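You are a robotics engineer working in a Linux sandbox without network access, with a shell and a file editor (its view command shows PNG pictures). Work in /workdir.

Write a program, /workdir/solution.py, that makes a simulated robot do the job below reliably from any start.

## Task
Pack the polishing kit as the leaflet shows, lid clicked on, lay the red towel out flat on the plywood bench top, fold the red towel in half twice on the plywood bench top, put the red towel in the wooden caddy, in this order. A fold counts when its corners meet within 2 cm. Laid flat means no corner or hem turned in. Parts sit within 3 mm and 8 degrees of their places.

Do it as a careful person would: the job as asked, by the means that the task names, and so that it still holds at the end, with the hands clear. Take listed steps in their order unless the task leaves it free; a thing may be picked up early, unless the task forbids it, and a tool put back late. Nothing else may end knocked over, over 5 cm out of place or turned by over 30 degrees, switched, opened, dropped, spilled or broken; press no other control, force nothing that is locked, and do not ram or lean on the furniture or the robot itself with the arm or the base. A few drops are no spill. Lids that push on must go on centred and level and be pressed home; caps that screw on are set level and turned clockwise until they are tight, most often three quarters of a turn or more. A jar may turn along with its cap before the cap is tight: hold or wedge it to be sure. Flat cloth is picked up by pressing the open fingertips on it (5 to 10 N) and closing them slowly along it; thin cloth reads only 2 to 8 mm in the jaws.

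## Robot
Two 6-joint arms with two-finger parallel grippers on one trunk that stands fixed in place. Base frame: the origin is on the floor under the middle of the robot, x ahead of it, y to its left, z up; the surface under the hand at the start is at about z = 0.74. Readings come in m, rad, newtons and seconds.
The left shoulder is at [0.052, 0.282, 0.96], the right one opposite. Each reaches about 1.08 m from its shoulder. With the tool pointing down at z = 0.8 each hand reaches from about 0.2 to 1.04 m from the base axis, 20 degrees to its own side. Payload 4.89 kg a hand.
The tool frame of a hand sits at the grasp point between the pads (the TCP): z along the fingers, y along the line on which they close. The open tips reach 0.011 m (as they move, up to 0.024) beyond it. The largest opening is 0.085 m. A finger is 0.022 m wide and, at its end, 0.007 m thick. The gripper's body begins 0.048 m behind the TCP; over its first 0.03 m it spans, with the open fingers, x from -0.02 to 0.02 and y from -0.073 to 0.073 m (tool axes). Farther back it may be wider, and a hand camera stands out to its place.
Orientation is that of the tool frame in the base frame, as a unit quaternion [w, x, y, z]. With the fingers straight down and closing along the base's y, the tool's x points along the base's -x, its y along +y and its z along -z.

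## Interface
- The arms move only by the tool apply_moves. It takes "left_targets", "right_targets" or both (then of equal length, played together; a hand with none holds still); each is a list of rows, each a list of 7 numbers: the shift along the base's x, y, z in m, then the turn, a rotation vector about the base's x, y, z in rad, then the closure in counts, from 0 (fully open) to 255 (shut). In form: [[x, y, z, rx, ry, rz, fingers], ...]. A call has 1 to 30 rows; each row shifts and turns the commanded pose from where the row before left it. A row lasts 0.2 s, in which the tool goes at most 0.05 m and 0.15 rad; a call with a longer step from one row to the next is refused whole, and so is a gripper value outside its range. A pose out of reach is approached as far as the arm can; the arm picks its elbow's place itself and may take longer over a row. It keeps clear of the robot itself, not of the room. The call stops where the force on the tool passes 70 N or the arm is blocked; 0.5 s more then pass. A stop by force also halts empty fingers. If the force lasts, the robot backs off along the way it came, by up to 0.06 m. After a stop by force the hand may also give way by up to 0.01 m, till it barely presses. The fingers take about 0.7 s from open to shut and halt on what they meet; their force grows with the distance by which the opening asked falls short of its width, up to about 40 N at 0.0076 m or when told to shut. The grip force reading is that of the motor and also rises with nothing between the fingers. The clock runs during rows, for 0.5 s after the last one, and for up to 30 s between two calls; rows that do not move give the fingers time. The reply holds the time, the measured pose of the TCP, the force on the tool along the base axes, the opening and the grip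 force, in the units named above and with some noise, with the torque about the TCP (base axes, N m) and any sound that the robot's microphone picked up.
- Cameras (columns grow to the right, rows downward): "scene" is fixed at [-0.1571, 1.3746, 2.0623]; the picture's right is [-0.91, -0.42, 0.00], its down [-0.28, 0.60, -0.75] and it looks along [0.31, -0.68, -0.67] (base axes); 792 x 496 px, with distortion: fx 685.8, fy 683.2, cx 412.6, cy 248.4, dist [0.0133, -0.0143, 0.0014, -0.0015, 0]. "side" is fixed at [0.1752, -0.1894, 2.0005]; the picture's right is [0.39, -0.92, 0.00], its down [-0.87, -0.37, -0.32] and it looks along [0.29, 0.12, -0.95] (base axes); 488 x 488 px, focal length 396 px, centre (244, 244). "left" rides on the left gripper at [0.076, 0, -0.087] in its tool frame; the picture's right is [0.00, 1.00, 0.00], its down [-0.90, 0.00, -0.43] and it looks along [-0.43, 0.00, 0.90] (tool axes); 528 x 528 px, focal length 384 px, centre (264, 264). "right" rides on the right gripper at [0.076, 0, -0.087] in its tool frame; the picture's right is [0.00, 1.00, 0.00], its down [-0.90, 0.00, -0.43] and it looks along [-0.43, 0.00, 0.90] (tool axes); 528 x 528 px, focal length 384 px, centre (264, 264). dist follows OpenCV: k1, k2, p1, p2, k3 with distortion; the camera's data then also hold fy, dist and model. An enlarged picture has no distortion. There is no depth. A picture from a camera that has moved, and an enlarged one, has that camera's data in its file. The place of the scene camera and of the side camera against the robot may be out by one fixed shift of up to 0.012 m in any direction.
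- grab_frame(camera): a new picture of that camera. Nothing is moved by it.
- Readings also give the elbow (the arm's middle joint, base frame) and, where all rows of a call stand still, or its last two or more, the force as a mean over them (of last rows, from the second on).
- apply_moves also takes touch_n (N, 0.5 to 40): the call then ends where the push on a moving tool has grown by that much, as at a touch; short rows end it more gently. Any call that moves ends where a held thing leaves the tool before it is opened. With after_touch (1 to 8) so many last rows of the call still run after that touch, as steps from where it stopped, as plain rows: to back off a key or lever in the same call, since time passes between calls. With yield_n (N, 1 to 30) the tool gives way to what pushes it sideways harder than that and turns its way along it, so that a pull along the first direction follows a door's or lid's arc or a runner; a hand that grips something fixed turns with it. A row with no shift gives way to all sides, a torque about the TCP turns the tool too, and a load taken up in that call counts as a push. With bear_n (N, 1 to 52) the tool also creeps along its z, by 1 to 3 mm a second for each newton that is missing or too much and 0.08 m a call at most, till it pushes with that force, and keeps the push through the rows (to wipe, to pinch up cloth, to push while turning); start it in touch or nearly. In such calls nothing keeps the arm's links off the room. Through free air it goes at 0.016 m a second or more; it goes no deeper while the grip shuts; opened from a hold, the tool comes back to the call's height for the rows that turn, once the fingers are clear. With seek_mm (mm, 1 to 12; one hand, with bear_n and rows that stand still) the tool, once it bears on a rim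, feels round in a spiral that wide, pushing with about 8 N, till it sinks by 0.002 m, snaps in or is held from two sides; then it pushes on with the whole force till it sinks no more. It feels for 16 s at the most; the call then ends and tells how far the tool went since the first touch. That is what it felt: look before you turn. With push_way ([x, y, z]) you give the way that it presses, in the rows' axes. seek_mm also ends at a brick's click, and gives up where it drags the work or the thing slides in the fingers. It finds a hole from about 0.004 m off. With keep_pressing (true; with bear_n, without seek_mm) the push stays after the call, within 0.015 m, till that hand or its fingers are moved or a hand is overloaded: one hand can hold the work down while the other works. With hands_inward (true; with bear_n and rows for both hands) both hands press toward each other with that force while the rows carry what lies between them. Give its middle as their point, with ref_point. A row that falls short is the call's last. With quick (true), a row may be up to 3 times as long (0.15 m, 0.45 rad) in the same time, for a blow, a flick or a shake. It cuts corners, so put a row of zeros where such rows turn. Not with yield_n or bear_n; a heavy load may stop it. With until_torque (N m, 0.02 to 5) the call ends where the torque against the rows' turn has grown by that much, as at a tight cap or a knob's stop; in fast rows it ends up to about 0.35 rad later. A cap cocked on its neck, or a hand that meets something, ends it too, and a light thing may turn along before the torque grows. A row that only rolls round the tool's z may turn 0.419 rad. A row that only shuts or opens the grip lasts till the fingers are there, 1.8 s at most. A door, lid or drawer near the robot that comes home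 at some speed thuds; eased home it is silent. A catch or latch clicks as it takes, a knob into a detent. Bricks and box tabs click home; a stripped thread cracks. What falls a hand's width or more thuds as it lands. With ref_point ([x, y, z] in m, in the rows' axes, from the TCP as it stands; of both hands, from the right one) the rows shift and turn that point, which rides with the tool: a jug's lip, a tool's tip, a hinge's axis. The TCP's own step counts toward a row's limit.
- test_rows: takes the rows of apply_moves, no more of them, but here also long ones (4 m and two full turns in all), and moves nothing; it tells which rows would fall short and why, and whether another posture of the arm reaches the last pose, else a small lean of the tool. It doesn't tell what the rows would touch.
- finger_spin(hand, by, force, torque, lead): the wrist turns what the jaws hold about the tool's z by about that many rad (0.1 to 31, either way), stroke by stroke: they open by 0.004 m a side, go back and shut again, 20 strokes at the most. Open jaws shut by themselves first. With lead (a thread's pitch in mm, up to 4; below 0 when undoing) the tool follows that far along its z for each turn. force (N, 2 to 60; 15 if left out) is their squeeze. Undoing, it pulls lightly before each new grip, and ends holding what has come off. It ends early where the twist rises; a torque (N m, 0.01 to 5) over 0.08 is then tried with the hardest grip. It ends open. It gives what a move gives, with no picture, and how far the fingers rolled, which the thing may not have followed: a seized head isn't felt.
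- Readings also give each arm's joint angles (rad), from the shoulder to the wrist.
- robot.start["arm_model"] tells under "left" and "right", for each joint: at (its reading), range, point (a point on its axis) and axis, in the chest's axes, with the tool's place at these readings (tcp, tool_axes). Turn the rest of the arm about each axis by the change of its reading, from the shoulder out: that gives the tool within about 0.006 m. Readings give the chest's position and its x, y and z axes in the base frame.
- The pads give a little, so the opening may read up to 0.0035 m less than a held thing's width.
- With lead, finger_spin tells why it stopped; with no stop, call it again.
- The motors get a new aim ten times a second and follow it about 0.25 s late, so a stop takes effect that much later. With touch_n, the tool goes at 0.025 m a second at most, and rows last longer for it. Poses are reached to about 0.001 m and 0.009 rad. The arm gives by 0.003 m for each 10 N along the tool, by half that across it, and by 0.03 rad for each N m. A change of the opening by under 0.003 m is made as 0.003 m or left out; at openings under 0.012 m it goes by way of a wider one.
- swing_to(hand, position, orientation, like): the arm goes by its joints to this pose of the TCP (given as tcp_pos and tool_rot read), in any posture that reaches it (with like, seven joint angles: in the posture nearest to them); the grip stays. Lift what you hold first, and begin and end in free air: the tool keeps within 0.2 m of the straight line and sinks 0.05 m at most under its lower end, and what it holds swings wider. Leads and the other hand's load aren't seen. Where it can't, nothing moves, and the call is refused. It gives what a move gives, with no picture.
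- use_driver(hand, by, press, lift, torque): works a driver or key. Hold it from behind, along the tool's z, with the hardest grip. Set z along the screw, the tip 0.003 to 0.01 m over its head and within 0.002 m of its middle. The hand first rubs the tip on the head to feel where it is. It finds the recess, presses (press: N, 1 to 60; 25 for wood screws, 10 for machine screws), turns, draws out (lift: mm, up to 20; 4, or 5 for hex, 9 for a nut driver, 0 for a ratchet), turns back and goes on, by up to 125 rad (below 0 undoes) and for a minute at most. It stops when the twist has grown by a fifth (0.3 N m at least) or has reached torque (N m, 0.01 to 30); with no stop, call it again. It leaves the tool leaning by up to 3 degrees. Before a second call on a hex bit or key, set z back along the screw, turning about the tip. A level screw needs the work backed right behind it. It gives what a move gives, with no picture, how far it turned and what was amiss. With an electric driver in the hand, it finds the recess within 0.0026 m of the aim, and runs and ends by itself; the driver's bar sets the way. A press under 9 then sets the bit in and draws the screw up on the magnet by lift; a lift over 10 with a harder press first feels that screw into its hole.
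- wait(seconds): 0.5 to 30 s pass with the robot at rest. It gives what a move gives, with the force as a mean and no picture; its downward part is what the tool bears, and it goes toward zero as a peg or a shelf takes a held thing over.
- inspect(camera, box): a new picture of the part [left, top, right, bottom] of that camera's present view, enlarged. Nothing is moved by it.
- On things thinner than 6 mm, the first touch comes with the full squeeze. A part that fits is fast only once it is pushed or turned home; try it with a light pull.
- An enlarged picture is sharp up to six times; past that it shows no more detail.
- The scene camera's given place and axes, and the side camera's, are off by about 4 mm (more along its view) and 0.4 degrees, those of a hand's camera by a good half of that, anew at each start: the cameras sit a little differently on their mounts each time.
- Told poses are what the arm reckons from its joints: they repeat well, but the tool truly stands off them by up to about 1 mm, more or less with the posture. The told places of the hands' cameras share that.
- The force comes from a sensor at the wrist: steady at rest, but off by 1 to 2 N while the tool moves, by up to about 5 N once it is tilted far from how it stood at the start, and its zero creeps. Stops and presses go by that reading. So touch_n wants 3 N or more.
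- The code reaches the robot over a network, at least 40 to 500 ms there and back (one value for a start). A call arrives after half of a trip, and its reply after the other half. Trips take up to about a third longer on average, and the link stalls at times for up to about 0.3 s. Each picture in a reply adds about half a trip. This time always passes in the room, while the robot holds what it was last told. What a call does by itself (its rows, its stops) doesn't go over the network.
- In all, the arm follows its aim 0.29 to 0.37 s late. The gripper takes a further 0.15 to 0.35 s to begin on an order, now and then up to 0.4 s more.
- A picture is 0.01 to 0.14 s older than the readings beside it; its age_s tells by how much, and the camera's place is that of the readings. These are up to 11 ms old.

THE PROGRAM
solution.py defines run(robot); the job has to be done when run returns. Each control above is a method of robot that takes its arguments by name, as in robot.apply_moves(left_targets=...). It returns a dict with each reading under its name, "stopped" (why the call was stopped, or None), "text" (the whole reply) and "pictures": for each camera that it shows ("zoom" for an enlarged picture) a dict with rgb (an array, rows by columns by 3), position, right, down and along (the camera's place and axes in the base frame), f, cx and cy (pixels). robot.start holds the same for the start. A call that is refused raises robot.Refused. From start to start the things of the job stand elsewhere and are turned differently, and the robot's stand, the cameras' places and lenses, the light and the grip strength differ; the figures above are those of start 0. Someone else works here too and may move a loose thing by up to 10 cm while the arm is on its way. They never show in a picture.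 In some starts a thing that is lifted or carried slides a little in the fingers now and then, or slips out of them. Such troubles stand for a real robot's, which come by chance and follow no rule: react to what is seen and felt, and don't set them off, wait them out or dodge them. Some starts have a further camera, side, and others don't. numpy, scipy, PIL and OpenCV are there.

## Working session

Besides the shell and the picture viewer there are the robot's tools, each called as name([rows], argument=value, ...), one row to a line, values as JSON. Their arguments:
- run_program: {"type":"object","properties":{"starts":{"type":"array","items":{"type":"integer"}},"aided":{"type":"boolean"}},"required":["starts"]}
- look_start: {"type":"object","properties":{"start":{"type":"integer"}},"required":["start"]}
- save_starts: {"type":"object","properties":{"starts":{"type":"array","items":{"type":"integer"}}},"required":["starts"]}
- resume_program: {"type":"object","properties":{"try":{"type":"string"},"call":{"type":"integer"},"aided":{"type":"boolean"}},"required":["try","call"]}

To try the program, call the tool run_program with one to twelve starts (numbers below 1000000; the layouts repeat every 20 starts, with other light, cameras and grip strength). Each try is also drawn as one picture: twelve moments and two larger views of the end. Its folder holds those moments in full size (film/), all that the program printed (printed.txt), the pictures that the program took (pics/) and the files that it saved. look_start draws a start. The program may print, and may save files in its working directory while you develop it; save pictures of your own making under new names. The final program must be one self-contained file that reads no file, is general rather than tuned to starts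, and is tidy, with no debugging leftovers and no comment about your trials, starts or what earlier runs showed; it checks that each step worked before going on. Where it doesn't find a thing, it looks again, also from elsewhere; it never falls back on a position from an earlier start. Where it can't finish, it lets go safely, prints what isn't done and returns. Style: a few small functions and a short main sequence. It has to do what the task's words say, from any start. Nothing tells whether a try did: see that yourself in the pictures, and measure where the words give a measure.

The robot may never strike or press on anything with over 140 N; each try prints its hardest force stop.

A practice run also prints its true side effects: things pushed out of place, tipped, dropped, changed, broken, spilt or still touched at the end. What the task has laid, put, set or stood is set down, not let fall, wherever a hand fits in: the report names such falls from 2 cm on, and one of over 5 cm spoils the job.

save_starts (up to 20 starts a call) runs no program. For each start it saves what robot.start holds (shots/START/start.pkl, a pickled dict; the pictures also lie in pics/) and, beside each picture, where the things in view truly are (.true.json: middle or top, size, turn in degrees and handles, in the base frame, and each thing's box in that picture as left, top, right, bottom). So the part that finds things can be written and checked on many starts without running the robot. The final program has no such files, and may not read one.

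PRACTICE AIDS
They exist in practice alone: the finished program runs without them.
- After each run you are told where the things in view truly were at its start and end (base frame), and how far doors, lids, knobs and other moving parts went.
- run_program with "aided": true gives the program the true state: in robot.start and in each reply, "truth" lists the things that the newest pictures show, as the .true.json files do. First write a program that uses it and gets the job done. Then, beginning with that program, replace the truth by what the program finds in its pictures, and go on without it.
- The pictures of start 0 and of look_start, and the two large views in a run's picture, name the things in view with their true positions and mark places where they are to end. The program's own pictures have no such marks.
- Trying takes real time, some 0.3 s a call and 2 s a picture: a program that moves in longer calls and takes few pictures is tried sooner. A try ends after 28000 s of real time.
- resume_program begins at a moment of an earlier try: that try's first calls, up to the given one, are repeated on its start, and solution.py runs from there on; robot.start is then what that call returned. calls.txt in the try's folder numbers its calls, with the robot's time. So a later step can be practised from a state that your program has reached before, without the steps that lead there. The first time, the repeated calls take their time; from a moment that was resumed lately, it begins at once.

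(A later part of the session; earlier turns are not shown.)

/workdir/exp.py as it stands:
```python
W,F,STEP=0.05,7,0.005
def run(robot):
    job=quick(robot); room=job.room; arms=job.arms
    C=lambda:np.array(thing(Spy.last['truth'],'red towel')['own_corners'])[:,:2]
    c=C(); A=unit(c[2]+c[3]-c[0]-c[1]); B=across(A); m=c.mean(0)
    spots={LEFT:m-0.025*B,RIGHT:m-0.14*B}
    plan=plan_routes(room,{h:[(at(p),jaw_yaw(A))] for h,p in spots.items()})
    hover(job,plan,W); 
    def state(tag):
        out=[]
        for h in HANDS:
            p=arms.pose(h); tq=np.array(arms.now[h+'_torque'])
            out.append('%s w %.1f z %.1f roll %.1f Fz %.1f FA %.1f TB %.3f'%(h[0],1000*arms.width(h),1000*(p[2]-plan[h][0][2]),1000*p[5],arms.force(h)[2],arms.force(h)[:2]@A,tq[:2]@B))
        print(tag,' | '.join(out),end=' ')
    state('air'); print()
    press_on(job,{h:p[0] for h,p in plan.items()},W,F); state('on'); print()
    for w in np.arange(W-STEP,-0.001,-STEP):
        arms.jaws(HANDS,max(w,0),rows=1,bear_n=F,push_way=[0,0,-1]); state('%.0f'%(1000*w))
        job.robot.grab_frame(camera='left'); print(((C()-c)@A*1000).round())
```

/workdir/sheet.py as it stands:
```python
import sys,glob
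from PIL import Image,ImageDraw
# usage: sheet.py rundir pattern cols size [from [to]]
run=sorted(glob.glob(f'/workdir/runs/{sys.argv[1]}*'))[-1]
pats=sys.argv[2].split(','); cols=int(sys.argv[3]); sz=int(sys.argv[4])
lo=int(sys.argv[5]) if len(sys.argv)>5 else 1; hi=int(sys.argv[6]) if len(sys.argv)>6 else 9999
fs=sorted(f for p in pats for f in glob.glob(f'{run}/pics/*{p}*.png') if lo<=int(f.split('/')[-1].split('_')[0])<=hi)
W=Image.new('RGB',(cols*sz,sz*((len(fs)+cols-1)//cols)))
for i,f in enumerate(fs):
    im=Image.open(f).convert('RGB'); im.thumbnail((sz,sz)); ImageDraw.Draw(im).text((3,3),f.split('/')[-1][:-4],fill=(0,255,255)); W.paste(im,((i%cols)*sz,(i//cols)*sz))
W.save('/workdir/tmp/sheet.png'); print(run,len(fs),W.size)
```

resume_program(try="020_start1", call=56, aided=true)

```text
start 1: the program ran to its end; ended at 186 s after 24 calls; force stops 0; side effects: shop towel is still touched; picture: runs/024_start1/film.png
truly, at the start (base frame, m): wooden caddy middle [0.749, -0.358, 0.755], turned -2.0 degrees; wax tin middle [0.777, -0.127, 0.755], turned -88.0 degrees; round waxing brush middle [0.739, -0.043, 0.776], turned 24.0 degrees; phial of polish middle [0.561, -0.261, 0.776], turned -47.0 degrees; carnauba stick middle [0.521, -0.15, 0.765], turned 50.0 degrees; tin lid middle [0.668, -0.132, 0.745], turned -139.0 degrees; red towel middle [0.634, 0.195, 0.744], its own corners [[0.594, 0.167, 0.742], [0.493, 0.013, 0.741], [0.634, 0.237, 0.742], [0.787, 0.369, 0.741]], 68% lying open; plywood bench top top [0.79, -0.035, 0.74], turned -90.0 degrees; wooden caddy top [0.748, -0.395, 0.745], turned -2.0 degrees
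truly, at the end (base frame, m): wooden caddy middle [0.749, -0.358, 0.755], turned -2.0 degrees; wax tin middle [0.777, -0.127, 0.755], turned -88.0 degrees; round waxing brush middle [0.739, -0.043, 0.776], turned 24.0 degrees; phial of polish middle [0.561, -0.261, 0.776], turned -47.0 degrees; carnauba stick middle [0.521, -0.15, 0.765], turned 50.0 degrees; tin lid middle [0.668, -0.132, 0.745], turned -139.0 degrees; red towel middle [0.63, 0.208, 0.743], its own corners [[0.479, 0.253, 0.741], [0.472, 0.239, 0.741], [0.746, 0.316, 0.741], [0.745, 0.32, 0.745]], 44% lying open; plywood bench top top [0.79, -0.035, 0.74], turned -90.0 degrees; wooden caddy top [0.748, -0.395, 0.745], turned -2.0 degrees
#1 plan 0.079 (0.017, [-1.32, -0.0]) (0.012, [1.82, -0.3])
air l w 50.0 z 59.6 roll 0.4 Fz 0.5 FA -1.0 TB -0.158 | r w 50.4 z 60.2 roll 2.4 Fz -1.2 FA -0.6 TB -0.061 
on l w 50.4 z -1.4 roll 0.4 Fz 7.9 FA -2.2 TB -0.064 | r w 50.4 z -1.5 roll -6.7 Fz 5.6 FA -0.7 TB 0.053 
45 l w 44.1 z -0.3 roll 3.7 Fz 7.7 FA -1.4 TB -0.064 | r w 45.1 z -0.9 roll -6.7 Fz 6.9 FA -1.3 TB 0.007 [ 4.  4. -2. -2.]
40 l w 39.5 z 0.6 roll 4.0 Fz 8.8 FA -2.3 TB -0.068 | r w 39.5 z 0.1 roll -5.1 Fz 6.9 FA -2.0 TB 0.070 [ 6.  6. -5. -6.]
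35 l w 33.9 z 1.5 roll 6.9 Fz 7.4 FA 0.2 TB -0.085 | r w 33.9 z 0.6 roll -5.4 Fz 8.3 FA -2.0 TB 0.036 [ 9. 10. -8. -8.]
30 l w 29.0 z 1.9 roll 3.4 Fz 9.1 FA -1.2 TB -0.049 | r w 29.0 z 0.9 roll -5.4 Fz 7.4 FA -1.8 TB 0.024 [ 11.  11. -11. -12.]
25 l w 24.1 z 2.3 roll 7.2 Fz 7.9 FA -0.1 TB -0.090 | r w 24.1 z 1.3 roll -7.4 Fz 7.6 FA -1.8 TB 0.019 [ 13.  14. -14. -14.]
20 l w 19.2 z 2.7 roll 2.5 Fz 7.2 FA 0.2 TB -0.131 | r w 19.2 z 1.4 roll -9.4 Fz 7.7 FA -1.7 TB -0.058 [ 16.  15. -16. -16.]
15 l w 13.6 z 2.9 roll 4.9 Fz 7.8 FA -0.9 TB -0.109 | r w 13.6 z 1.4 roll -3.4 Fz 7.9 FA -1.0 TB -0.129 [ 19.  16. -18. -18.]
10 l w 10.1 z 3.1 roll 7.7 Fz 6.3 FA 0.6 TB -0.119 | r w 9.5 z 1.3 roll -8.4 Fz 7.7 FA -1.0 TB -0.134 [ 22.  16. -20. -20.]
5 l w 5.9 z 3.3 roll 4.9 Fz 6.3 FA 0.6 TB -0.117 | r w 3.8 z 1.3 roll -5.9 Fz 7.6 FA -0.2 TB -0.122 [ 26.  17. -22. -23.]
0 l w 4.6 z 3.3 roll 8.4 Fz 8.2 FA 0.2 TB -0.160 | r w 3.8 z 1.3 roll -5.9 Fz 7.0 FA 0.5 TB -0.095 [ 27.  17. -24. -24.]
```

```bash
cd /workdir; python sheet.py 024 left 5 380 57
```

```text
/workdir/runs/024_start1 11 (1900, 1140)
```

View /workdir/tmp/sheet.png

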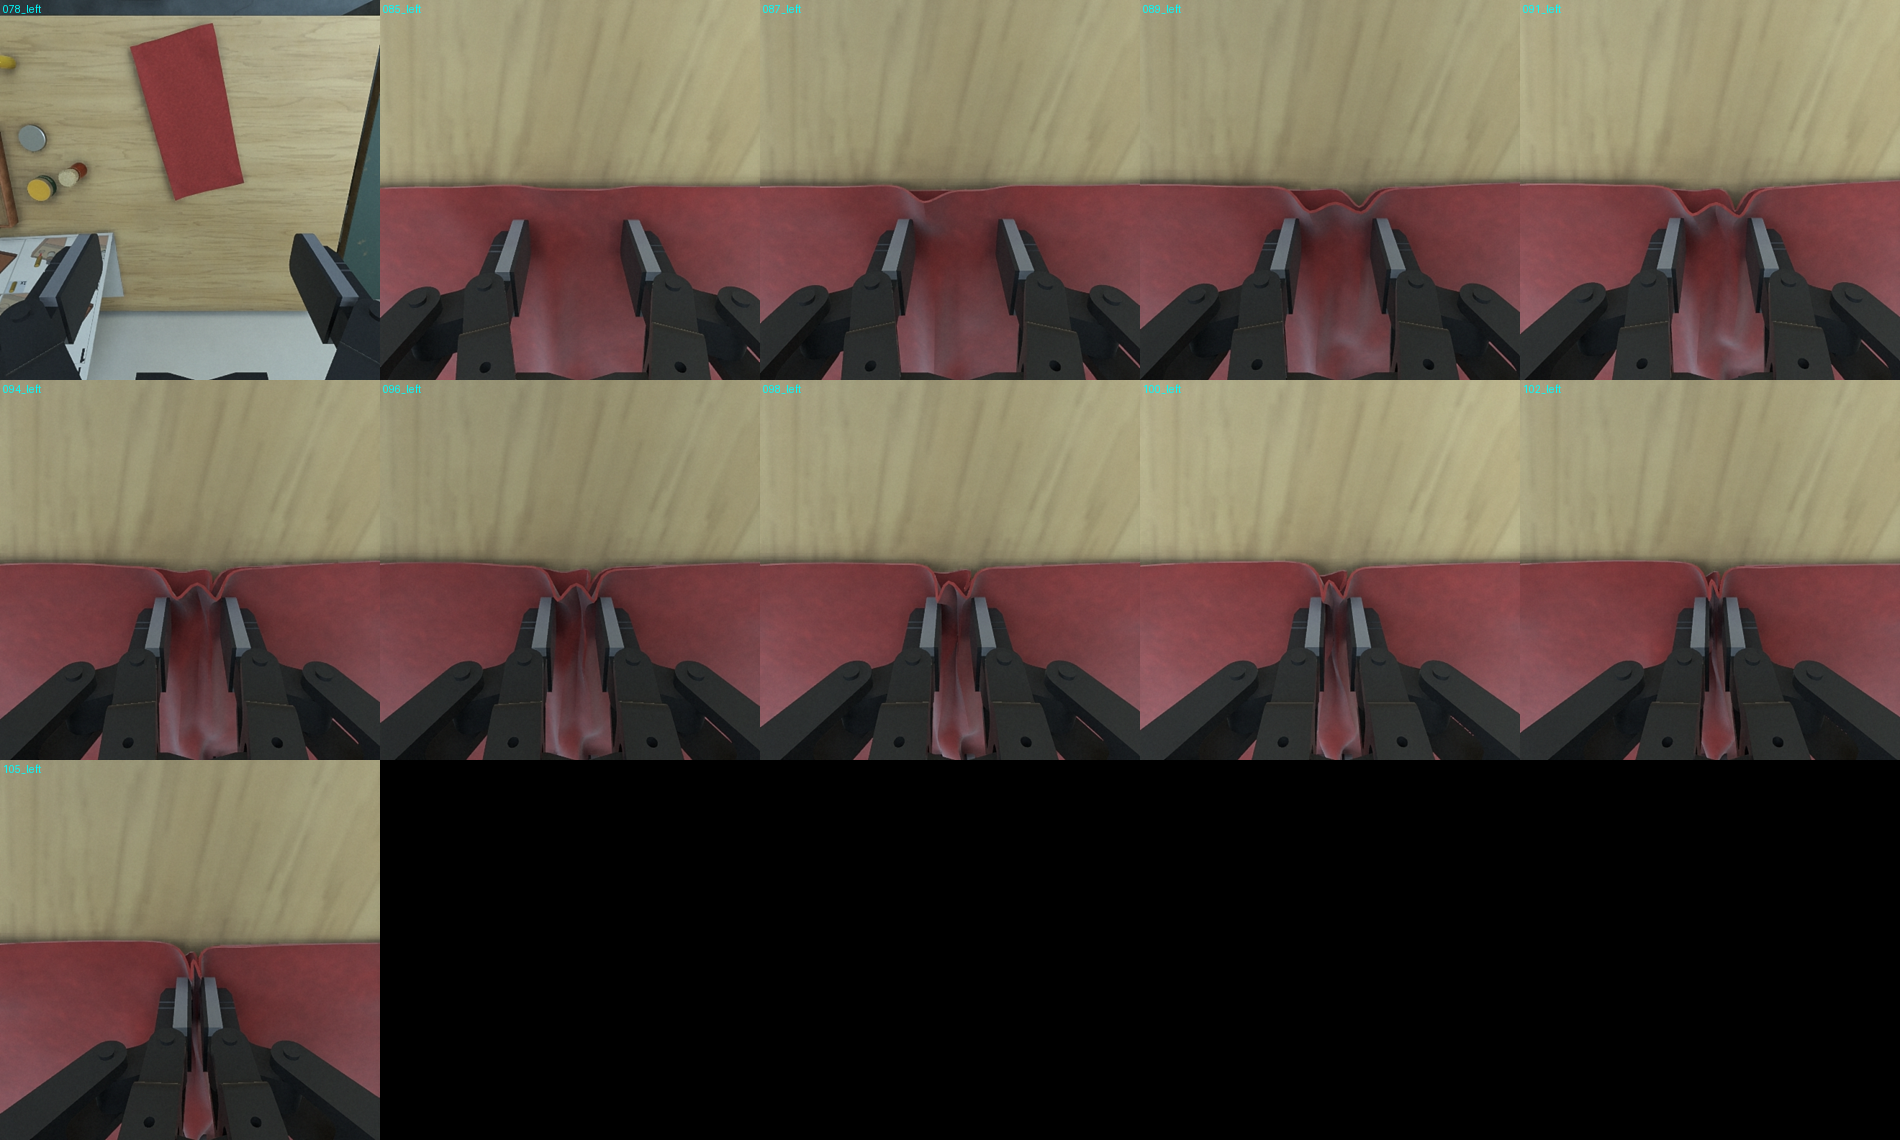

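```bash
cd /workdir && ls && wc -l src/*.py devlib.py exp.py && cat src/a_motion.py
```

```text
dev.sh
devlib.py
exp.py
grid.py
lib0.py
pics
py
runs
sh_log.py
sheet.py
sheets.py
shots
solution.py
src
start0
tmp
tools.py
vis.py
  242 src/a_motion.py
  236 src/b_vision.py
  357 src/c_kit.py
  230 src/d_towel.py
   60 devlib.py
   19 exp.py
 1144 total
"""Pack the polishing kit, spread the red towel, fold it twice and lay it in the caddy.

A pose is [x, y, z, yaw, pitch, roll] of a TCP in the base frame; at zero angles the fingers point
down and close along y. Lengths are in metres, angles in radians.
"""
from dataclasses import dataclass, field
from itertools import product

import cv2
import numpy as np
from scipy import ndimage
from scipy.optimize import least_squares
from scipy.spatial.transform import Rotation

LEFT, RIGHT = HANDS = ("left", "right")
SIDE = {LEFT: 1, RIGHT: -1}
DOWN = Rotation.from_quat([0, 1, 0, 0])
UP = np.array([0.0, 0.0, 1.0])
BENCH = 0.74
OPEN = 0.085
LENS = np.array([0.076, 0.0, -0.087])       # hand camera, in the tool frame
PARKED = {LEFT: (0.36, 0.46, 1.05, 0, 0, 0), RIGHT: (0.40, -0.30, 1.05, 0, 0, 0)}


class Trouble(Exception):
    """A step did not work."""


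# ---------------------------------------------------------------- geometry

def unit(v):
    return np.asarray(v, float) / np.linalg.norm(v)


def across(v):
    """The level vector a quarter turn to the left of v."""
    return np.array([-v[1], v[0]])


def heading(angle):
    return np.array([np.cos(angle), np.sin(angle)])


def bearing(v):
    return np.arctan2(v[1], v[0])


def at(xy, height=0.0):
    """The point at this height over the bench."""
    return np.array([xy[0], xy[1], BENCH + height])


def attitude(angles):
    return Rotation.from_euler("ZYX", angles) * DOWN


def posed(point, offset, angles):
    """The pose that brings a point of the tool frame (offset) to a point of the base frame."""
    return np.r_[point - attitude(angles).apply(np.array(offset, float)), angles]


def shifted(pose, shift):
    return np.r_[pose[:3] + shift, pose[3:]]


def tip_reach(width):
    """How far the fingertips stand beyond the TCP at this opening."""
    return np.sqrt(0.0575 ** 2 - (width / 2 - 0.0055) ** 2) - 0.033


def arm_balls(hand, pose):
    """Spare reach of the arm at this pose, and balls (x, y, z, radius) that cover wrist and forearm."""
    along = attitude(pose[3:]).apply(UP)
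    shoulder = np.array([0.06, 0.42 * SIDE[hand], 0.96])
    third = pose[:3] - 0.242 * along
    span = third - shoulder
    swing = bearing(span) + SIDE[hand] * np.arcsin(min(1, 0.134 / np.hypot(*span[:2])))
    normal = np.r_[across(heading(swing)), 0]
    back = -unit(np.cross(along, normal))
    second = third + 0.1 * back
    first = second + 0.134 * SIDE[hand] * normal
    stretch = np.linalg.norm(first - shoulder)
    elbow = (shoulder + first) / 2 + np.sqrt(max(0, 0.167 - stretch ** 2 / 4)) * np.cross(unit(first - shoulder), normal)
    centres = [third, second + 0.02 * back, first + 0.015 * SIDE[hand] * normal, *np.linspace(first, elbow, 5)[1:]]
    return 0.817 - stretch, np.c_[centres, [0.06] * 7]


# ---------------------------------------------------------------- motion

class Arms:
    """Moves the hands along waypoints, always starting from where they are measured to be."""

    def __init__(self, robot):
        self.robot = robot
        self.now = robot.start
        self.clicked = False
        self.asked = {hand: OPEN if self.width(hand) > 0.08 else 0.0 for hand in HANDS}

    def pose(self, hand):
        turn = Rotation.from_quat(np.roll(self.now[hand + "_tool_rot"], -1))
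        return np.r_[self.now[hand + "_tcp_pos"], (turn * DOWN.inv()).as_euler("ZYX")]

    def width(self, hand):
        return self.now[hand + "_grip_width"]

    def force(self, hand):
        return np.array(self.now[hand + "_force"])

    def send(self, steps, widths, **options):
        """Play steps and openings for each hand; tell whether all of them ran."""
        rows = {hand + "_targets": np.c_[steps[hand], 255 * (1 - np.array(widths[hand]) / OPEN)].tolist()
                for hand in steps}
        for first in range(0, len(next(iter(rows.values()))), 30):
            chunk = {name: part[first:first + 30] for name, part in rows.items()}
            self.now = self.robot.apply_moves(**chunk, **options)
            self.clicked |= any(line.startswith("heard") and ("snap" in line or "click" in line)
                                for line in self.now["text"].splitlines())
            if self.now["stopped"]:
                return False
        return True

    def move(self, paths, step=0.04, width=None, rest=0, **options):
        """Lead the hands together through their waypoints, at most `step` a row."""
        tracks = {hand: [self.pose(hand)] for hand in paths}
        for goals in zip(*paths.values()):
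            legs = [np.array(goal, float) - tracks[hand][-1] for hand, goal in zip(paths, goals)]
            count = 1 + int(max(max(np.linalg.norm(leg[:3]) / step,
                                    np.abs(leg[3:]).sum() / min(0.14, 6 * step + 0.02)) for leg in legs))
            for hand, leg in zip(paths, legs):
                tracks[hand] += list(tracks[hand][-1] + np.outer(np.arange(1, count + 1) / count, leg))
        steps, widths = {}, {}
        for hand, track in tracks.items():
            track = np.array(track + track[-1:] * rest)
            turns = attitude(track[:, 3:])
            steps[hand] = np.c_[np.diff(track[:, :3], axis=0), (turns[1:] * turns[:-1].inv()).as_rotvec()]
            if width is not None:
                self.asked[hand] = width
            widths[hand] = [self.asked[hand]] * len(steps[hand])
        return self.send(steps, widths, **options)

    def go(self, hand, *waypoints, **options):
        return self.move({hand: waypoints}, **options)

    def settle(self, hand, pose):
        """Correct the last fraction of a millimetre; tell whether the pose is reached."""
        for _ in range(3):
            if np.linalg.norm(self.pose(hand)[:2] - pose[:2]) < 0.0004:
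                break
            self.go(hand, pose, step=0.01, rest=1)
        return np.linalg.norm(self.pose(hand)[:3] - pose[:3]) < 0.003

    def jaws(self, hands, width, rows=1, **options):
        """Change the opening evenly over some rows while the hands stand still."""
        widths = {hand: np.linspace(self.asked[hand], width, rows + 1)[1:] for hand in hands}
        self.asked.update(dict.fromkeys(hands, width))
        return self.send({hand: np.zeros((rows, 6)) for hand in hands}, widths, **options)

    def raise_by(self, hands, height, **options):
        return self.move({hand: [shifted(self.pose(hand), height * UP)] for hand in hands}, **options)

    def travel(self, goals, over=0.12, **options):
        """Rise until the TCPs are `over` the bench, cross, and come down to the goals."""
        paths = {}
        for hand, goal in goals.items():
            ends = [self.pose(hand), np.array(goal, float)]
            paths[hand] = [shifted(end, max(0, BENCH + over - end[2]) * UP) for end in ends] + ends[1:]
        return self.move(paths, **options)


# ---------------------------------------------------------------- keeping clear

CADDY_HALF = np.array([0.118, 0.155])
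CADDY_TOP, BLOCK_TOP, SOCKET_FLOOR, TRAY_FLOOR = 0.030, 0.027, 0.012, 0.005
BLOCK_EDGE, SOCKET_ROW = 0.075, 0.112       # across the caddy, from its middle


def to_caddy(caddy, xy):
    along = heading(caddy[2])
    return (xy - caddy[:2]) @ np.c_[along, across(along)]


def from_caddy(caddy, xy):
    along = heading(caddy[2])
    return caddy[:2] + np.asarray(xy) @ np.array([along, across(along)])


def hand_balls(pose, width):
    """Balls (x, y, z, radius) that cover fingers, gripper and camera; the fingertips come first."""
    half, tip = width / 2, tip_reach(width)
    balls = [(x, side * y, z, radius) for x, y, z, radius in [
        (-0.008, half + 0.004, tip - 0.004, 0.004), (0.008, half + 0.004, tip - 0.004, 0.004),
        (0, half + 0.004, tip - 0.022, 0.011), (0, half + 0.012, tip - 0.045, 0.016),
        (0, 0.05, -0.065, 0.024)] for side in (-1, 1)]
    balls = np.array(balls + [(0, 0, -0.07, 0.025), (0, 0, -0.12, 0.045), (0.085, 0, -0.1, 0.03)])
    return np.c_[pose[:3] + attitude(pose[3:]).apply(balls[:, :3]), balls[:, 3]]


@dataclass
class Room:
    """What has been seen of the surroundings."""
    front: float = 0.3                      # x of the bench's near edge
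    wall: float = -0.58                     # y of the bench's right edge, where the wall begins
    leaflet: float = 0.8                    # x of the leaflet's foot
    caddy: np.ndarray = None                # x, y, yaw
    places: dict = field(default_factory=dict)      # for each part, its foot and its axis
    towel: list = field(default_factory=list)       # points that the towel covers

    def level(self, xy):
        """The height of what a thing at this place rests on."""
        if self.caddy is None or (np.abs(local := to_caddy(self.caddy, xy[:2])) > CADDY_HALF).any():
            return 0.0
        return BLOCK_TOP if local[1] > BLOCK_EDGE else TRAY_FLOOR

    def obstacles(self, points, ignore=()):
        """For each low obstacle, the points' level distance from it and their height over it."""
        local = to_caddy(self.caddy, points[:, :2])
        outside = (np.abs(local) - CADDY_HALF).max(axis=1)
        inside = np.minimum(-outside - 0.008, BLOCK_EDGE - local[:, 1])
        found = [] if "caddy" in ignore else [(np.maximum(outside, inside), points[:, 2] - BENCH - CADDY_TOP)]
        for part, (foot, axis) in self.places.items():
            if part not in ignore:
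                along = np.clip((points[:, :2] - foot[:2]) @ axis[:2], 0, part.height)
                aside = np.linalg.norm(points[:, :2] - foot[:2] - np.outer(along, axis[:2]), axis=1)
                top = foot[2] + (part.height if axis[2] > 0.5 else part.radius)
                found.append((aside - part.radius, points[:, 2] - top))
        return found

    def clearance(self, hand, pose, width, ignore=()):
        """The least room left to hand and wrist at this pose; spare reach counts as room too."""
        spare, arm = arm_balls(hand, pose)
        balls = np.r_[hand_balls(pose, width), arm]
        x, y, z, radius = balls.T
        gaps = [y - self.wall, 0.8 * (self.leaflet - x) + 0.58 * (z - BENCH), np.where(radius > 0.02, z - BENCH, 1)]
        gaps += [np.maximum(aside, above) for aside, above in self.obstacles(balls, ignore)]
        return min(spare - 0.005, (np.array(gaps) - radius).min())

    def best_pose(self, hand, options, width, ignore=(), enough=0.02):
        """Of (pose, cost) options, the cheapest one that leaves room; and its worth."""
        worths = [min(self.clearance(hand, pose, width, ignore), enough) - cost for pose, cost in options]
        return options[int(np.argmax(worths))][0], max(worths)
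```

```bash
cd /workdir && cat src/d_towel.py && cat devlib.py && cat exp.py && cat dev.sh
```

```text
# ---------------------------------------------------------------- seeing the towel

TOWEL = 0.326
DIAGONAL = TOWEL * np.sqrt(2)
PINCH = 0.045


def outline_in(view, height=0.002):
    """The outline of the towel as this picture shows it, in points a millimetre apart, or None."""
    cell, corner = 0.001, np.array([0.2, -0.8])
    mask = np.uint8(view.chart(view.shares["towel"], corner, (1000, 1500), cell, height) > 0.5)
    contours = [contour for contour in cv2.findContours(mask, cv2.RETR_EXTERNAL, cv2.CHAIN_APPROX_NONE)[0]
                if cv2.contourArea(contour) > 5000]
    return corner + cell * max(contours, key=cv2.contourArea)[:, 0, ::-1] if contours else None


def area_of(outline):
    return cv2.contourArea(np.float32(outline))


def box_of(outline):
    """The smallest rectangle round the outline: its middle and its half sides, the longer one first."""
    corners = cv2.boxPoints(cv2.minAreaRect(np.float32(outline))).astype(float)
    return corners.mean(axis=0), *sorted(np.diff(corners[:3], axis=0) / 2, key=np.linalg.norm, reverse=True)


def look_down(job, xy, span, yaw=0.0):
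    """Bring the left camera over this point, high enough to take in a span; the right hand stands back."""
    offset = LENS + max(0.35, 1.3 * span) * np.array([-0.2, 0, 0.98])
    options = [(posed(at(xy), offset, (yaw, lean, 0)), 0.03 * abs(lean - 0.2)) for lean in LEANS]
    job.arms.travel({LEFT: job.room.best_pose(LEFT, options, OPEN)[0], RIGHT: PARKED[RIGHT]}, 0.15, width=OPEN, rest=2)
    return job.look(LEFT)


def see_towel(job, near, span=DIAGONAL):
    """The whole outline of the towel, which is first looked for near this point."""
    for y in (0.2, 0.0, 0.35, 0.2):
        view = look_down(job, near, span)
        outline = outline_in(view)
        if outline is not None and in_sight(view, np.c_[outline, [BENCH] * len(outline)]).all():
            return outline
        near, span = (job.room.front + 0.2, y) if outline is None else box_of(outline)[0], DIAGONAL
    raise Trouble("cannot see the whole towel")


@dataclass
class Tip:
    """A point of the outline, the way from it into the cloth, and the angle of the outline there."""
    point: np.ndarray
    inward: np.ndarray
    angle: float

    @classmethod
    def at(cls, outline, index):
        rays = np.roll(outline, -index, axis=0) - outline[index]
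        beyond = np.flatnonzero(np.linalg.norm(rays, axis=1) > 0.045)
        first, second = unit(rays[beyond[0]]), unit(rays[beyond[-1]])
        return cls(outline[index], unit(first + second + 1e-9), np.arccos(np.clip(first @ second, -1, 1)))

    def inset(self, depth):
        return self.point + depth * self.inward


def tips_of(outline):
    """The ends of the outline's longest chord, and the points farthest to either side of it."""
    hull = cv2.convexHull(np.float32(outline), returnPoints=False)[:, 0]
    spans = np.linalg.norm(outline[hull, None] - outline[hull], axis=2)
    ends = hull[list(np.unravel_index(spans.argmax(), spans.shape))]
    aside = outline @ across(outline[ends[1]] - outline[ends[0]])
    return [[Tip.at(outline, index) for index in pair] for pair in (ends, (aside.argmin(), aside.argmax()))]


# ---------------------------------------------------------------- handling the towel

def share_out(points):
    """Which hand takes which of two points."""
    return dict(zip(HANDS, sorted(points, key=lambda point: -point[1] - 0.3 * point[0])))


def tip_pose(point, angles):
    """The pose that has the lower edge of the shut fingertips at this point."""
    return posed(point + 0.011 * abs(np.sin(angles[1])) * UP, (0, 0, tip_reach(0.0)), angles)


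def gap_between(left, right):
    """The room between the two hands and wrists at these poses."""
    first, second = [np.r_[hand_balls(pose, PINCH), arm_balls(hand, pose)[1]] for hand, pose in zip(HANDS, (left, right))]
    return (np.linalg.norm(first[:, None, :3] - second[:, :3], axis=2) - first[:, None, 3] - second[:, 3]).min()


def plan_routes(room, routes, turns=(-np.pi, 0, np.pi)):
    """Poses for routes of (fingertip point, yaw), each hand turned and leaning as suits it best."""
    options = []
    for hand, route in routes.items():
        plans = [[tip_pose(point, (yaw + turn, lean, 0)) for point, yaw in route] for turn, lean in product(turns, LEANS)]
        rated = [(min(0.02, *(room.clearance(hand, pose, 0.03) for pose in poses)) - 0.015 * abs(poses[0][4])
                  - 0.002 * abs(poses[0][3]), poses) for poses in plans if max(abs(pose[3]) for pose in poses) < 2.2]
        options.append(sorted(rated, key=lambda option: -option[0])[:20])

    def worth(choice):
        gaps = map(gap_between, *(poses for _, poses in choice)) if len(choice) == 2 else [1]
        return sum(rating for rating, _ in choice) + min(0.05, *gaps)

    best = max(product(*options), key=worth)
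    note("plan", float(worth(best)), *[(round(r, 3), np.round(p[0][3:5], 2).tolist()) for r, p in best])
    return {hand: poses for hand, (_, poses) in zip(routes, best)}


def jaw_yaw(closing):
    """The yaw, within a quarter turn of zero, at which the jaws close along this direction."""
    return bearing(closing) % np.pi - np.pi / 2


def press_on(job, poses, width, force):
    """Set the fingertips on the cloth at these poses, coming from just above."""
    arms = job.arms
    near = {hand: shifted(pose, 0.006 * UP) for hand, pose in poses.items()}
    arms.move({hand: [pose] for hand, pose in near.items()}, step=0.02, width=width)
    if max(np.linalg.norm(arms.pose(hand)[:3] - pose[:3]) for hand, pose in near.items()) > 0.005:
        note("short", *[arms.pose(hand)[:3] - pose[:3] for hand, pose in near.items()])
        raise Trouble("a hand does not get to its place on the towel")
    arms.jaws(list(poses), width, rows=6, bear_n=force, push_way=[0, 0, -1])


def hover(job, plan, width):
    """Bring the hands over the first poses of the plan."""
    job.arms.travel({hand: shifted(poses[0], 0.06 * UP) for hand, poses in plan.items()}, 0.15, width=width, rest=1)


def pinch(job, plan, width):
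    """Gather the cloth between the fingertips at the first poses of the plan; an empty hand opens wider."""
    arms, empty = job.arms, list(plan)
    hover(job, plan, width)
    for wider in (0, 0.008, 0.016, 0.004):
        press_on(job, {hand: plan[hand][0] for hand in empty}, width + wider, 7)
        arms.jaws(empty, 0.0, rows=round((width + wider) / 0.005), bear_n=7, push_way=[0, 0, -1])
        note("pinch", wider, *[(h[0], arms.width(h), round(arms.pose(h)[2] - plan[h][0][2], 4)) for h in empty])
        empty = [hand for hand in empty if arms.width(hand) < 0.0006]
        if not empty:
            return
        arms.raise_by(empty, 0.02, step=0.02)
        arms.jaws(empty, width, rows=3)
    raise Trouble("the towel does not come between the fingers")


def follow(job, plan, first, last=None, **options):
    """Lead the hands through a stretch of the plan."""
    job.arms.move({hand: poses[first:last] for hand, poses in plan.items()}, **options)
    miss = max(np.linalg.norm(job.arms.pose(hand)[:3] - poses[:last][-1][:3]) for hand, poses in plan.items())
    if miss > 0.008 or job.arms.now["stopped"]:
        note("miss", miss, job.arms.now["stopped"])


def release(job, hands, width):
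    """Open the fingers and lift them off the cloth."""
    job.arms.jaws(hands, width, rows=4)
    job.arms.move({hand: [shifted(job.arms.pose(hand), height * UP) for height in (0.01, 0.02, 0.05)] for hand in hands}, step=0.02)


def tent(job, ends, height=0.14):
    """Lift the towel by two opposite corners, so that the other two fall out, and set it down again."""
    spots = share_out([tip.inset(0.035) for tip in ends])
    yaw = jaw_yaw(across(spots[LEFT] - spots[RIGHT]))
    plan = plan_routes(job.room, {hand: [(at(spot, z), yaw) for z in (0, height, 0.005)] for hand, spot in spots.items()})
    pinch(job, plan, 0.04)
    follow(job, plan, 1, 2, step=0.02)
    follow(job, plan, 2, step=0.02)
    release(job, HANDS, 0.04)


def smooth(job, tips, middle, way, force=4):
    """Draw two opposite corners apart under the fingertips."""
    spots = share_out([tip.inset(0.03) for tip in tips])
    way = way * np.sign(way @ (spots[LEFT] - spots[RIGHT]))
    routes = {hand: [(at(spot), 0), (at(middle + SIDE[hand] * way * (DIAGONAL / 2 - 0.03)), 0)] for hand, spot in spots.items()}
    plan = plan_routes(job.room, routes, np.arange(-1.6, 1.7, 0.4))
    hover(job, plan, 0.0)
    press_on(job, {hand: poses[0] for hand, poses in plan.items()}, 0.0, force)
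    job.arms.move({hand: [np.r_[poses[1][:2], job.arms.pose(hand)[2:]]] for hand, poses in plan.items()},
                  step=0.01, bear_n=force, push_way=[0, 0, -1])
    job.arms.raise_by(HANDS, 0.05, step=0.02)


def hang_and_lay(job, spots, closing, length, ends, way, width, ratio=1.1, layers=0.005, drag=0.035):
    """Pinch at the spots, lift until the cloth hangs free, and lay it out along `way` with the hands at `ends`."""
    high = length + 0.025
    yaw = jaw_yaw(closing)
    turn = 0.0
    if len(spots) == 2:
        turn = (bearing(ends[LEFT] - ends[RIGHT]) - bearing(spots[LEFT] - spots[RIGHT]) + np.pi) % (2 * np.pi) - np.pi
    routes = {}
    for hand, spot in spots.items():
        start = ends[hand] - way * (length * ratio + drag - 0.01)
        routes[hand] = [(at(spot), yaw), (at(spot, 0.6 * high), yaw), (at(start, high), yaw + turn),
                        (at(start + drag * way, length), yaw + turn), (at(ends[hand], layers), yaw + turn)]
    plan = plan_routes(job.room, routes)
    pinch(job, plan, width)
    follow(job, plan, 1, 3, step=0.02, rest=4)
    snap(job)
    follow(job, plan, 3, step=0.012)
    release(job, list(spots), width)


def calibrate_left(job, middle):
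    """Look at the flat towel with the left hand turned several ways, to learn how that camera really sits."""
    views = [look_down(job, middle, DIAGONAL, yaw) for yaw in (-1.7, 1.2, 0)]
    middles = [at(box_of(outline_in(view))[0], 0.002) for view in views]
    job.mounts[LEFT] = calibrate([(view, view.pixel(point), point[2]) for view, point in zip(views, middles)])


def spread(job):
    """Open the towel out and smooth it until it lies as a full square; give its outline."""
    outline = see_towel(job, (job.room.front + 0.21, 0.2))
    for _ in range(10):
        ends, sides = tips_of(outline)
        tw("spread", outline); note([round(t.angle, 2) for t in ends + sides])
        chord, middle = ends[1].point - ends[0].point, (ends[0].point + ends[1].point) / 2
        sharp = max(tip.angle for tip in sides) < 1.85
        if sharp and area_of(outline) > 0.95 * TOWEL ** 2:
            return outline
        if sharp:
            smooth(job, sides, middle, unit(across(chord)))
        elif np.linalg.norm(chord) > DIAGONAL - 0.025:
            tent(job, ends)
        else:
            smooth(job, ends, middle, unit(chord))
        outline = see_towel(job, middle)
    raise Trouble("the towel does not lie flat")


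import pickle
np.set_printoptions(precision=4, suppress=True, linewidth=150, legacy='1.25')
def thing(truth,name,key='centre'):
    truth=truth['things'] if isinstance(truth,dict) else truth
    return next((t for t in truth if t['name']==name and key in t),None)
def fmt(a):
    if isinstance(a,Part): return a.name
    if isinstance(a,np.ndarray): return str((a*1000).round(1) if np.abs(a).max()<0.2 else a.round(2))
    if isinstance(a,float): return f'{a:.3f}'
    return str(a)
class Spy:
    n=0
    def __init__(s,r): s.r=r; s.start=r.start; s.Refused=r.Refused
    def __getattr__(s,k):
        def f(**a):
            Spy.n+=1; o=getattr(s.r,k)(**a); Spy.last=o
            snd=[l for l in o['text'].split('\n') if any(w in l.lower() for w in ('sound','hear','click','thud'))]
            if snd or (o['stopped'] and 'touch_n' not in a): note('!',k,o['stopped'],[x[:120] for x in snd])
            return o
        return f
def note(*a): print(f'#{Spy.n}',*map(fmt,a))
TRUE={'wax tin':'wax tin','tin lid':'tin lid','brush':'round waxing brush','phial':'phial of polish','wax stick':'carnauba stick'}
def inhand(job,view,grip):
    pose=job.arms.pose(RIGHT); foot,axis=grip.place(pose); back=attitude(pose[3:]).inv()
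    sc,f=fit_part(view,grip.part,foot,axis,reach=30)
    t=thing(Spy.last['truth'],TRUE[grip.part.name]) if 'truth' in Spy.last else None
    if np.linalg.norm(f-foot)>0.003 or (t and np.linalg.norm(np.array(t["centre"])-foot-axis*grip.part.height/2)>0.002): note("inhand",grip.part,float(sc),back.apply(f-foot),*( ('true',back.apply(np.array(t['centre'])-foot-axis*grip.part.height/2),np.diff(t['foot_top_z'])) if t else ()))
def snap(job,size=0.45):
    c=job.robot.start['pictures'].get('scene')
    if c is None: c=getattr(job,'scene',None) or job.robot.grab_frame(camera='scene')['pictures']['scene']; job.scene=c
    p=(job.arms.pose(RIGHT)[:3]*0.7+job.arms.pose(LEFT)[:3]*0.3) if job.arms.pose(RIGHT)[1]>-0.15 else job.arms.pose(RIGHT)[:3]
    p[2]=0.83; d=p-c['position']; z=d@c['along']; u=c['cx']+c['f']*(d@c['right'])/z; v=c['cy']+c['f']*(d@c['down'])/z; h=size/z*c['f']/2
    job.robot.inspect(camera='scene',box=[int(max(u-h,0)),int(max(v-h,0)),int(min(u+h,792)),int(min(v+h,496))])
    t=thing(Spy.last['truth'],'red towel') if 'truth' in Spy.last else None
    if t: print('      hang',(1000*(np.array(t['own_corners'])-[*job.arms.pose(RIGHT)[:2],0.74])).round().astype(int).tolist())
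def tw(tag,outline=None):
    t=thing(Spy.last['truth'],'red towel') if 'truth' in Spy.last else None
    if not t: return note('TW',tag,'no truth')
    c=np.array(t['own_corners']); D=lambda i,j:int(1000*np.linalg.norm(c[i,:2]-c[j,:2]))
    extra=''
    if outline is not None:
        m,a,b=box_of(outline); extra='box %d x %d fill %.3f area %.3f'%(2000*np.linalg.norm(a),2000*np.linalg.norm(b),area_of(outline)/4/np.linalg.norm(a)/np.linalg.norm(b),area_of(outline)/TOWEL**2)
    note('TW',tag,'open',t['lies_open'],'top',int(1000*(t['top_z']-0.74)),'01,12,23,30,02,13:',D(0,1),D(1,2),D(2,3),D(3,0),D(0,2),D(1,3),extra)
    if max(D(0,2),D(1,3))<380: print('      ',(1000*(c-[*c[0,:2],0.74])).round().astype(int).tolist())
    return c[:,:2]
def prepare(robot):
    job=Job(Spy(robot)); job.packed=list(KIT) if robot.start['time']>1 else []
    job.arms.travel({LEFT: PARKED[LEFT], RIGHT: (0.48, -0.3, 1.2, 0, 0, 0)}, rest=1,width=OPEN)
    find_edges(job.look(), job.room); survey(job)
    return job
def quick(robot):
    job=Job(Spy(robot)); job.packed=list(KIT)
    tr=job.robot.grab_frame(camera='scene')['truth']; T=lambda n,k='centre':thing(tr,n,k)
    job.scene=Spy.last['pictures']['scene']
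    room=job.room; b=T('plywood bench top','top'); room.front=b['top'][0]-0.34; room.wall=b['top'][1]-0.595; room.leaflet=room.front+0.45
    c=T('wooden caddy'); room.caddy=np.array([*c['centre'][:2],np.radians(c['yaw'])])
    for p in KIT:
        t=T(TRUE[p.name])
        if t: room.places[p]=(np.array([*t['centre'][:2],t['foot_top_z'][0]]),UP)
    return job
W,F,STEP=0.05,7,0.005
def run(robot):
    job=quick(robot); room=job.room; arms=job.arms
    C=lambda:np.array(thing(Spy.last['truth'],'red towel')['own_corners'])[:,:2]
    c=C(); A=unit(c[2]+c[3]-c[0]-c[1]); B=across(A); m=c.mean(0)
    spots={LEFT:m-0.025*B,RIGHT:m-0.14*B}
    plan=plan_routes(room,{h:[(at(p),jaw_yaw(A))] for h,p in spots.items()})
    hover(job,plan,W); 
    def state(tag):
        out=[]
        for h in HANDS:
            p=arms.pose(h); tq=np.array(arms.now[h+'_torque'])
            out.append('%s w %.1f z %.1f roll %.1f Fz %.1f FA %.1f TB %.3f'%(h[0],1000*arms.width(h),1000*(p[2]-plan[h][0][2]),1000*p[5],arms.force(h)[2],arms.force(h)[:2]@A,tq[:2]@B))
        print(tag,' | '.join(out),end=' ')
    state('air'); print()
    press_on(job,{h:p[0] for h,p in plan.items()},W,F); state('on'); print()
    for w in np.arange(W-STEP,-0.001,-STEP):
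        arms.jaws(HANDS,max(w,0),rows=1,bear_n=F,push_way=[0,0,-1]); state('%.0f'%(1000*w))
        job.robot.grab_frame(camera='left'); print(((C()-c)@A*1000).round())
#!/bin/bash
cd /workdir; cat src/[a-y]_*.py devlib.py ${1:-exp.py} > solution.py; python -m pyflakes solution.py 2>/dev/null; python -c "import ast;ast.parse(open('solution.py').read())"
```

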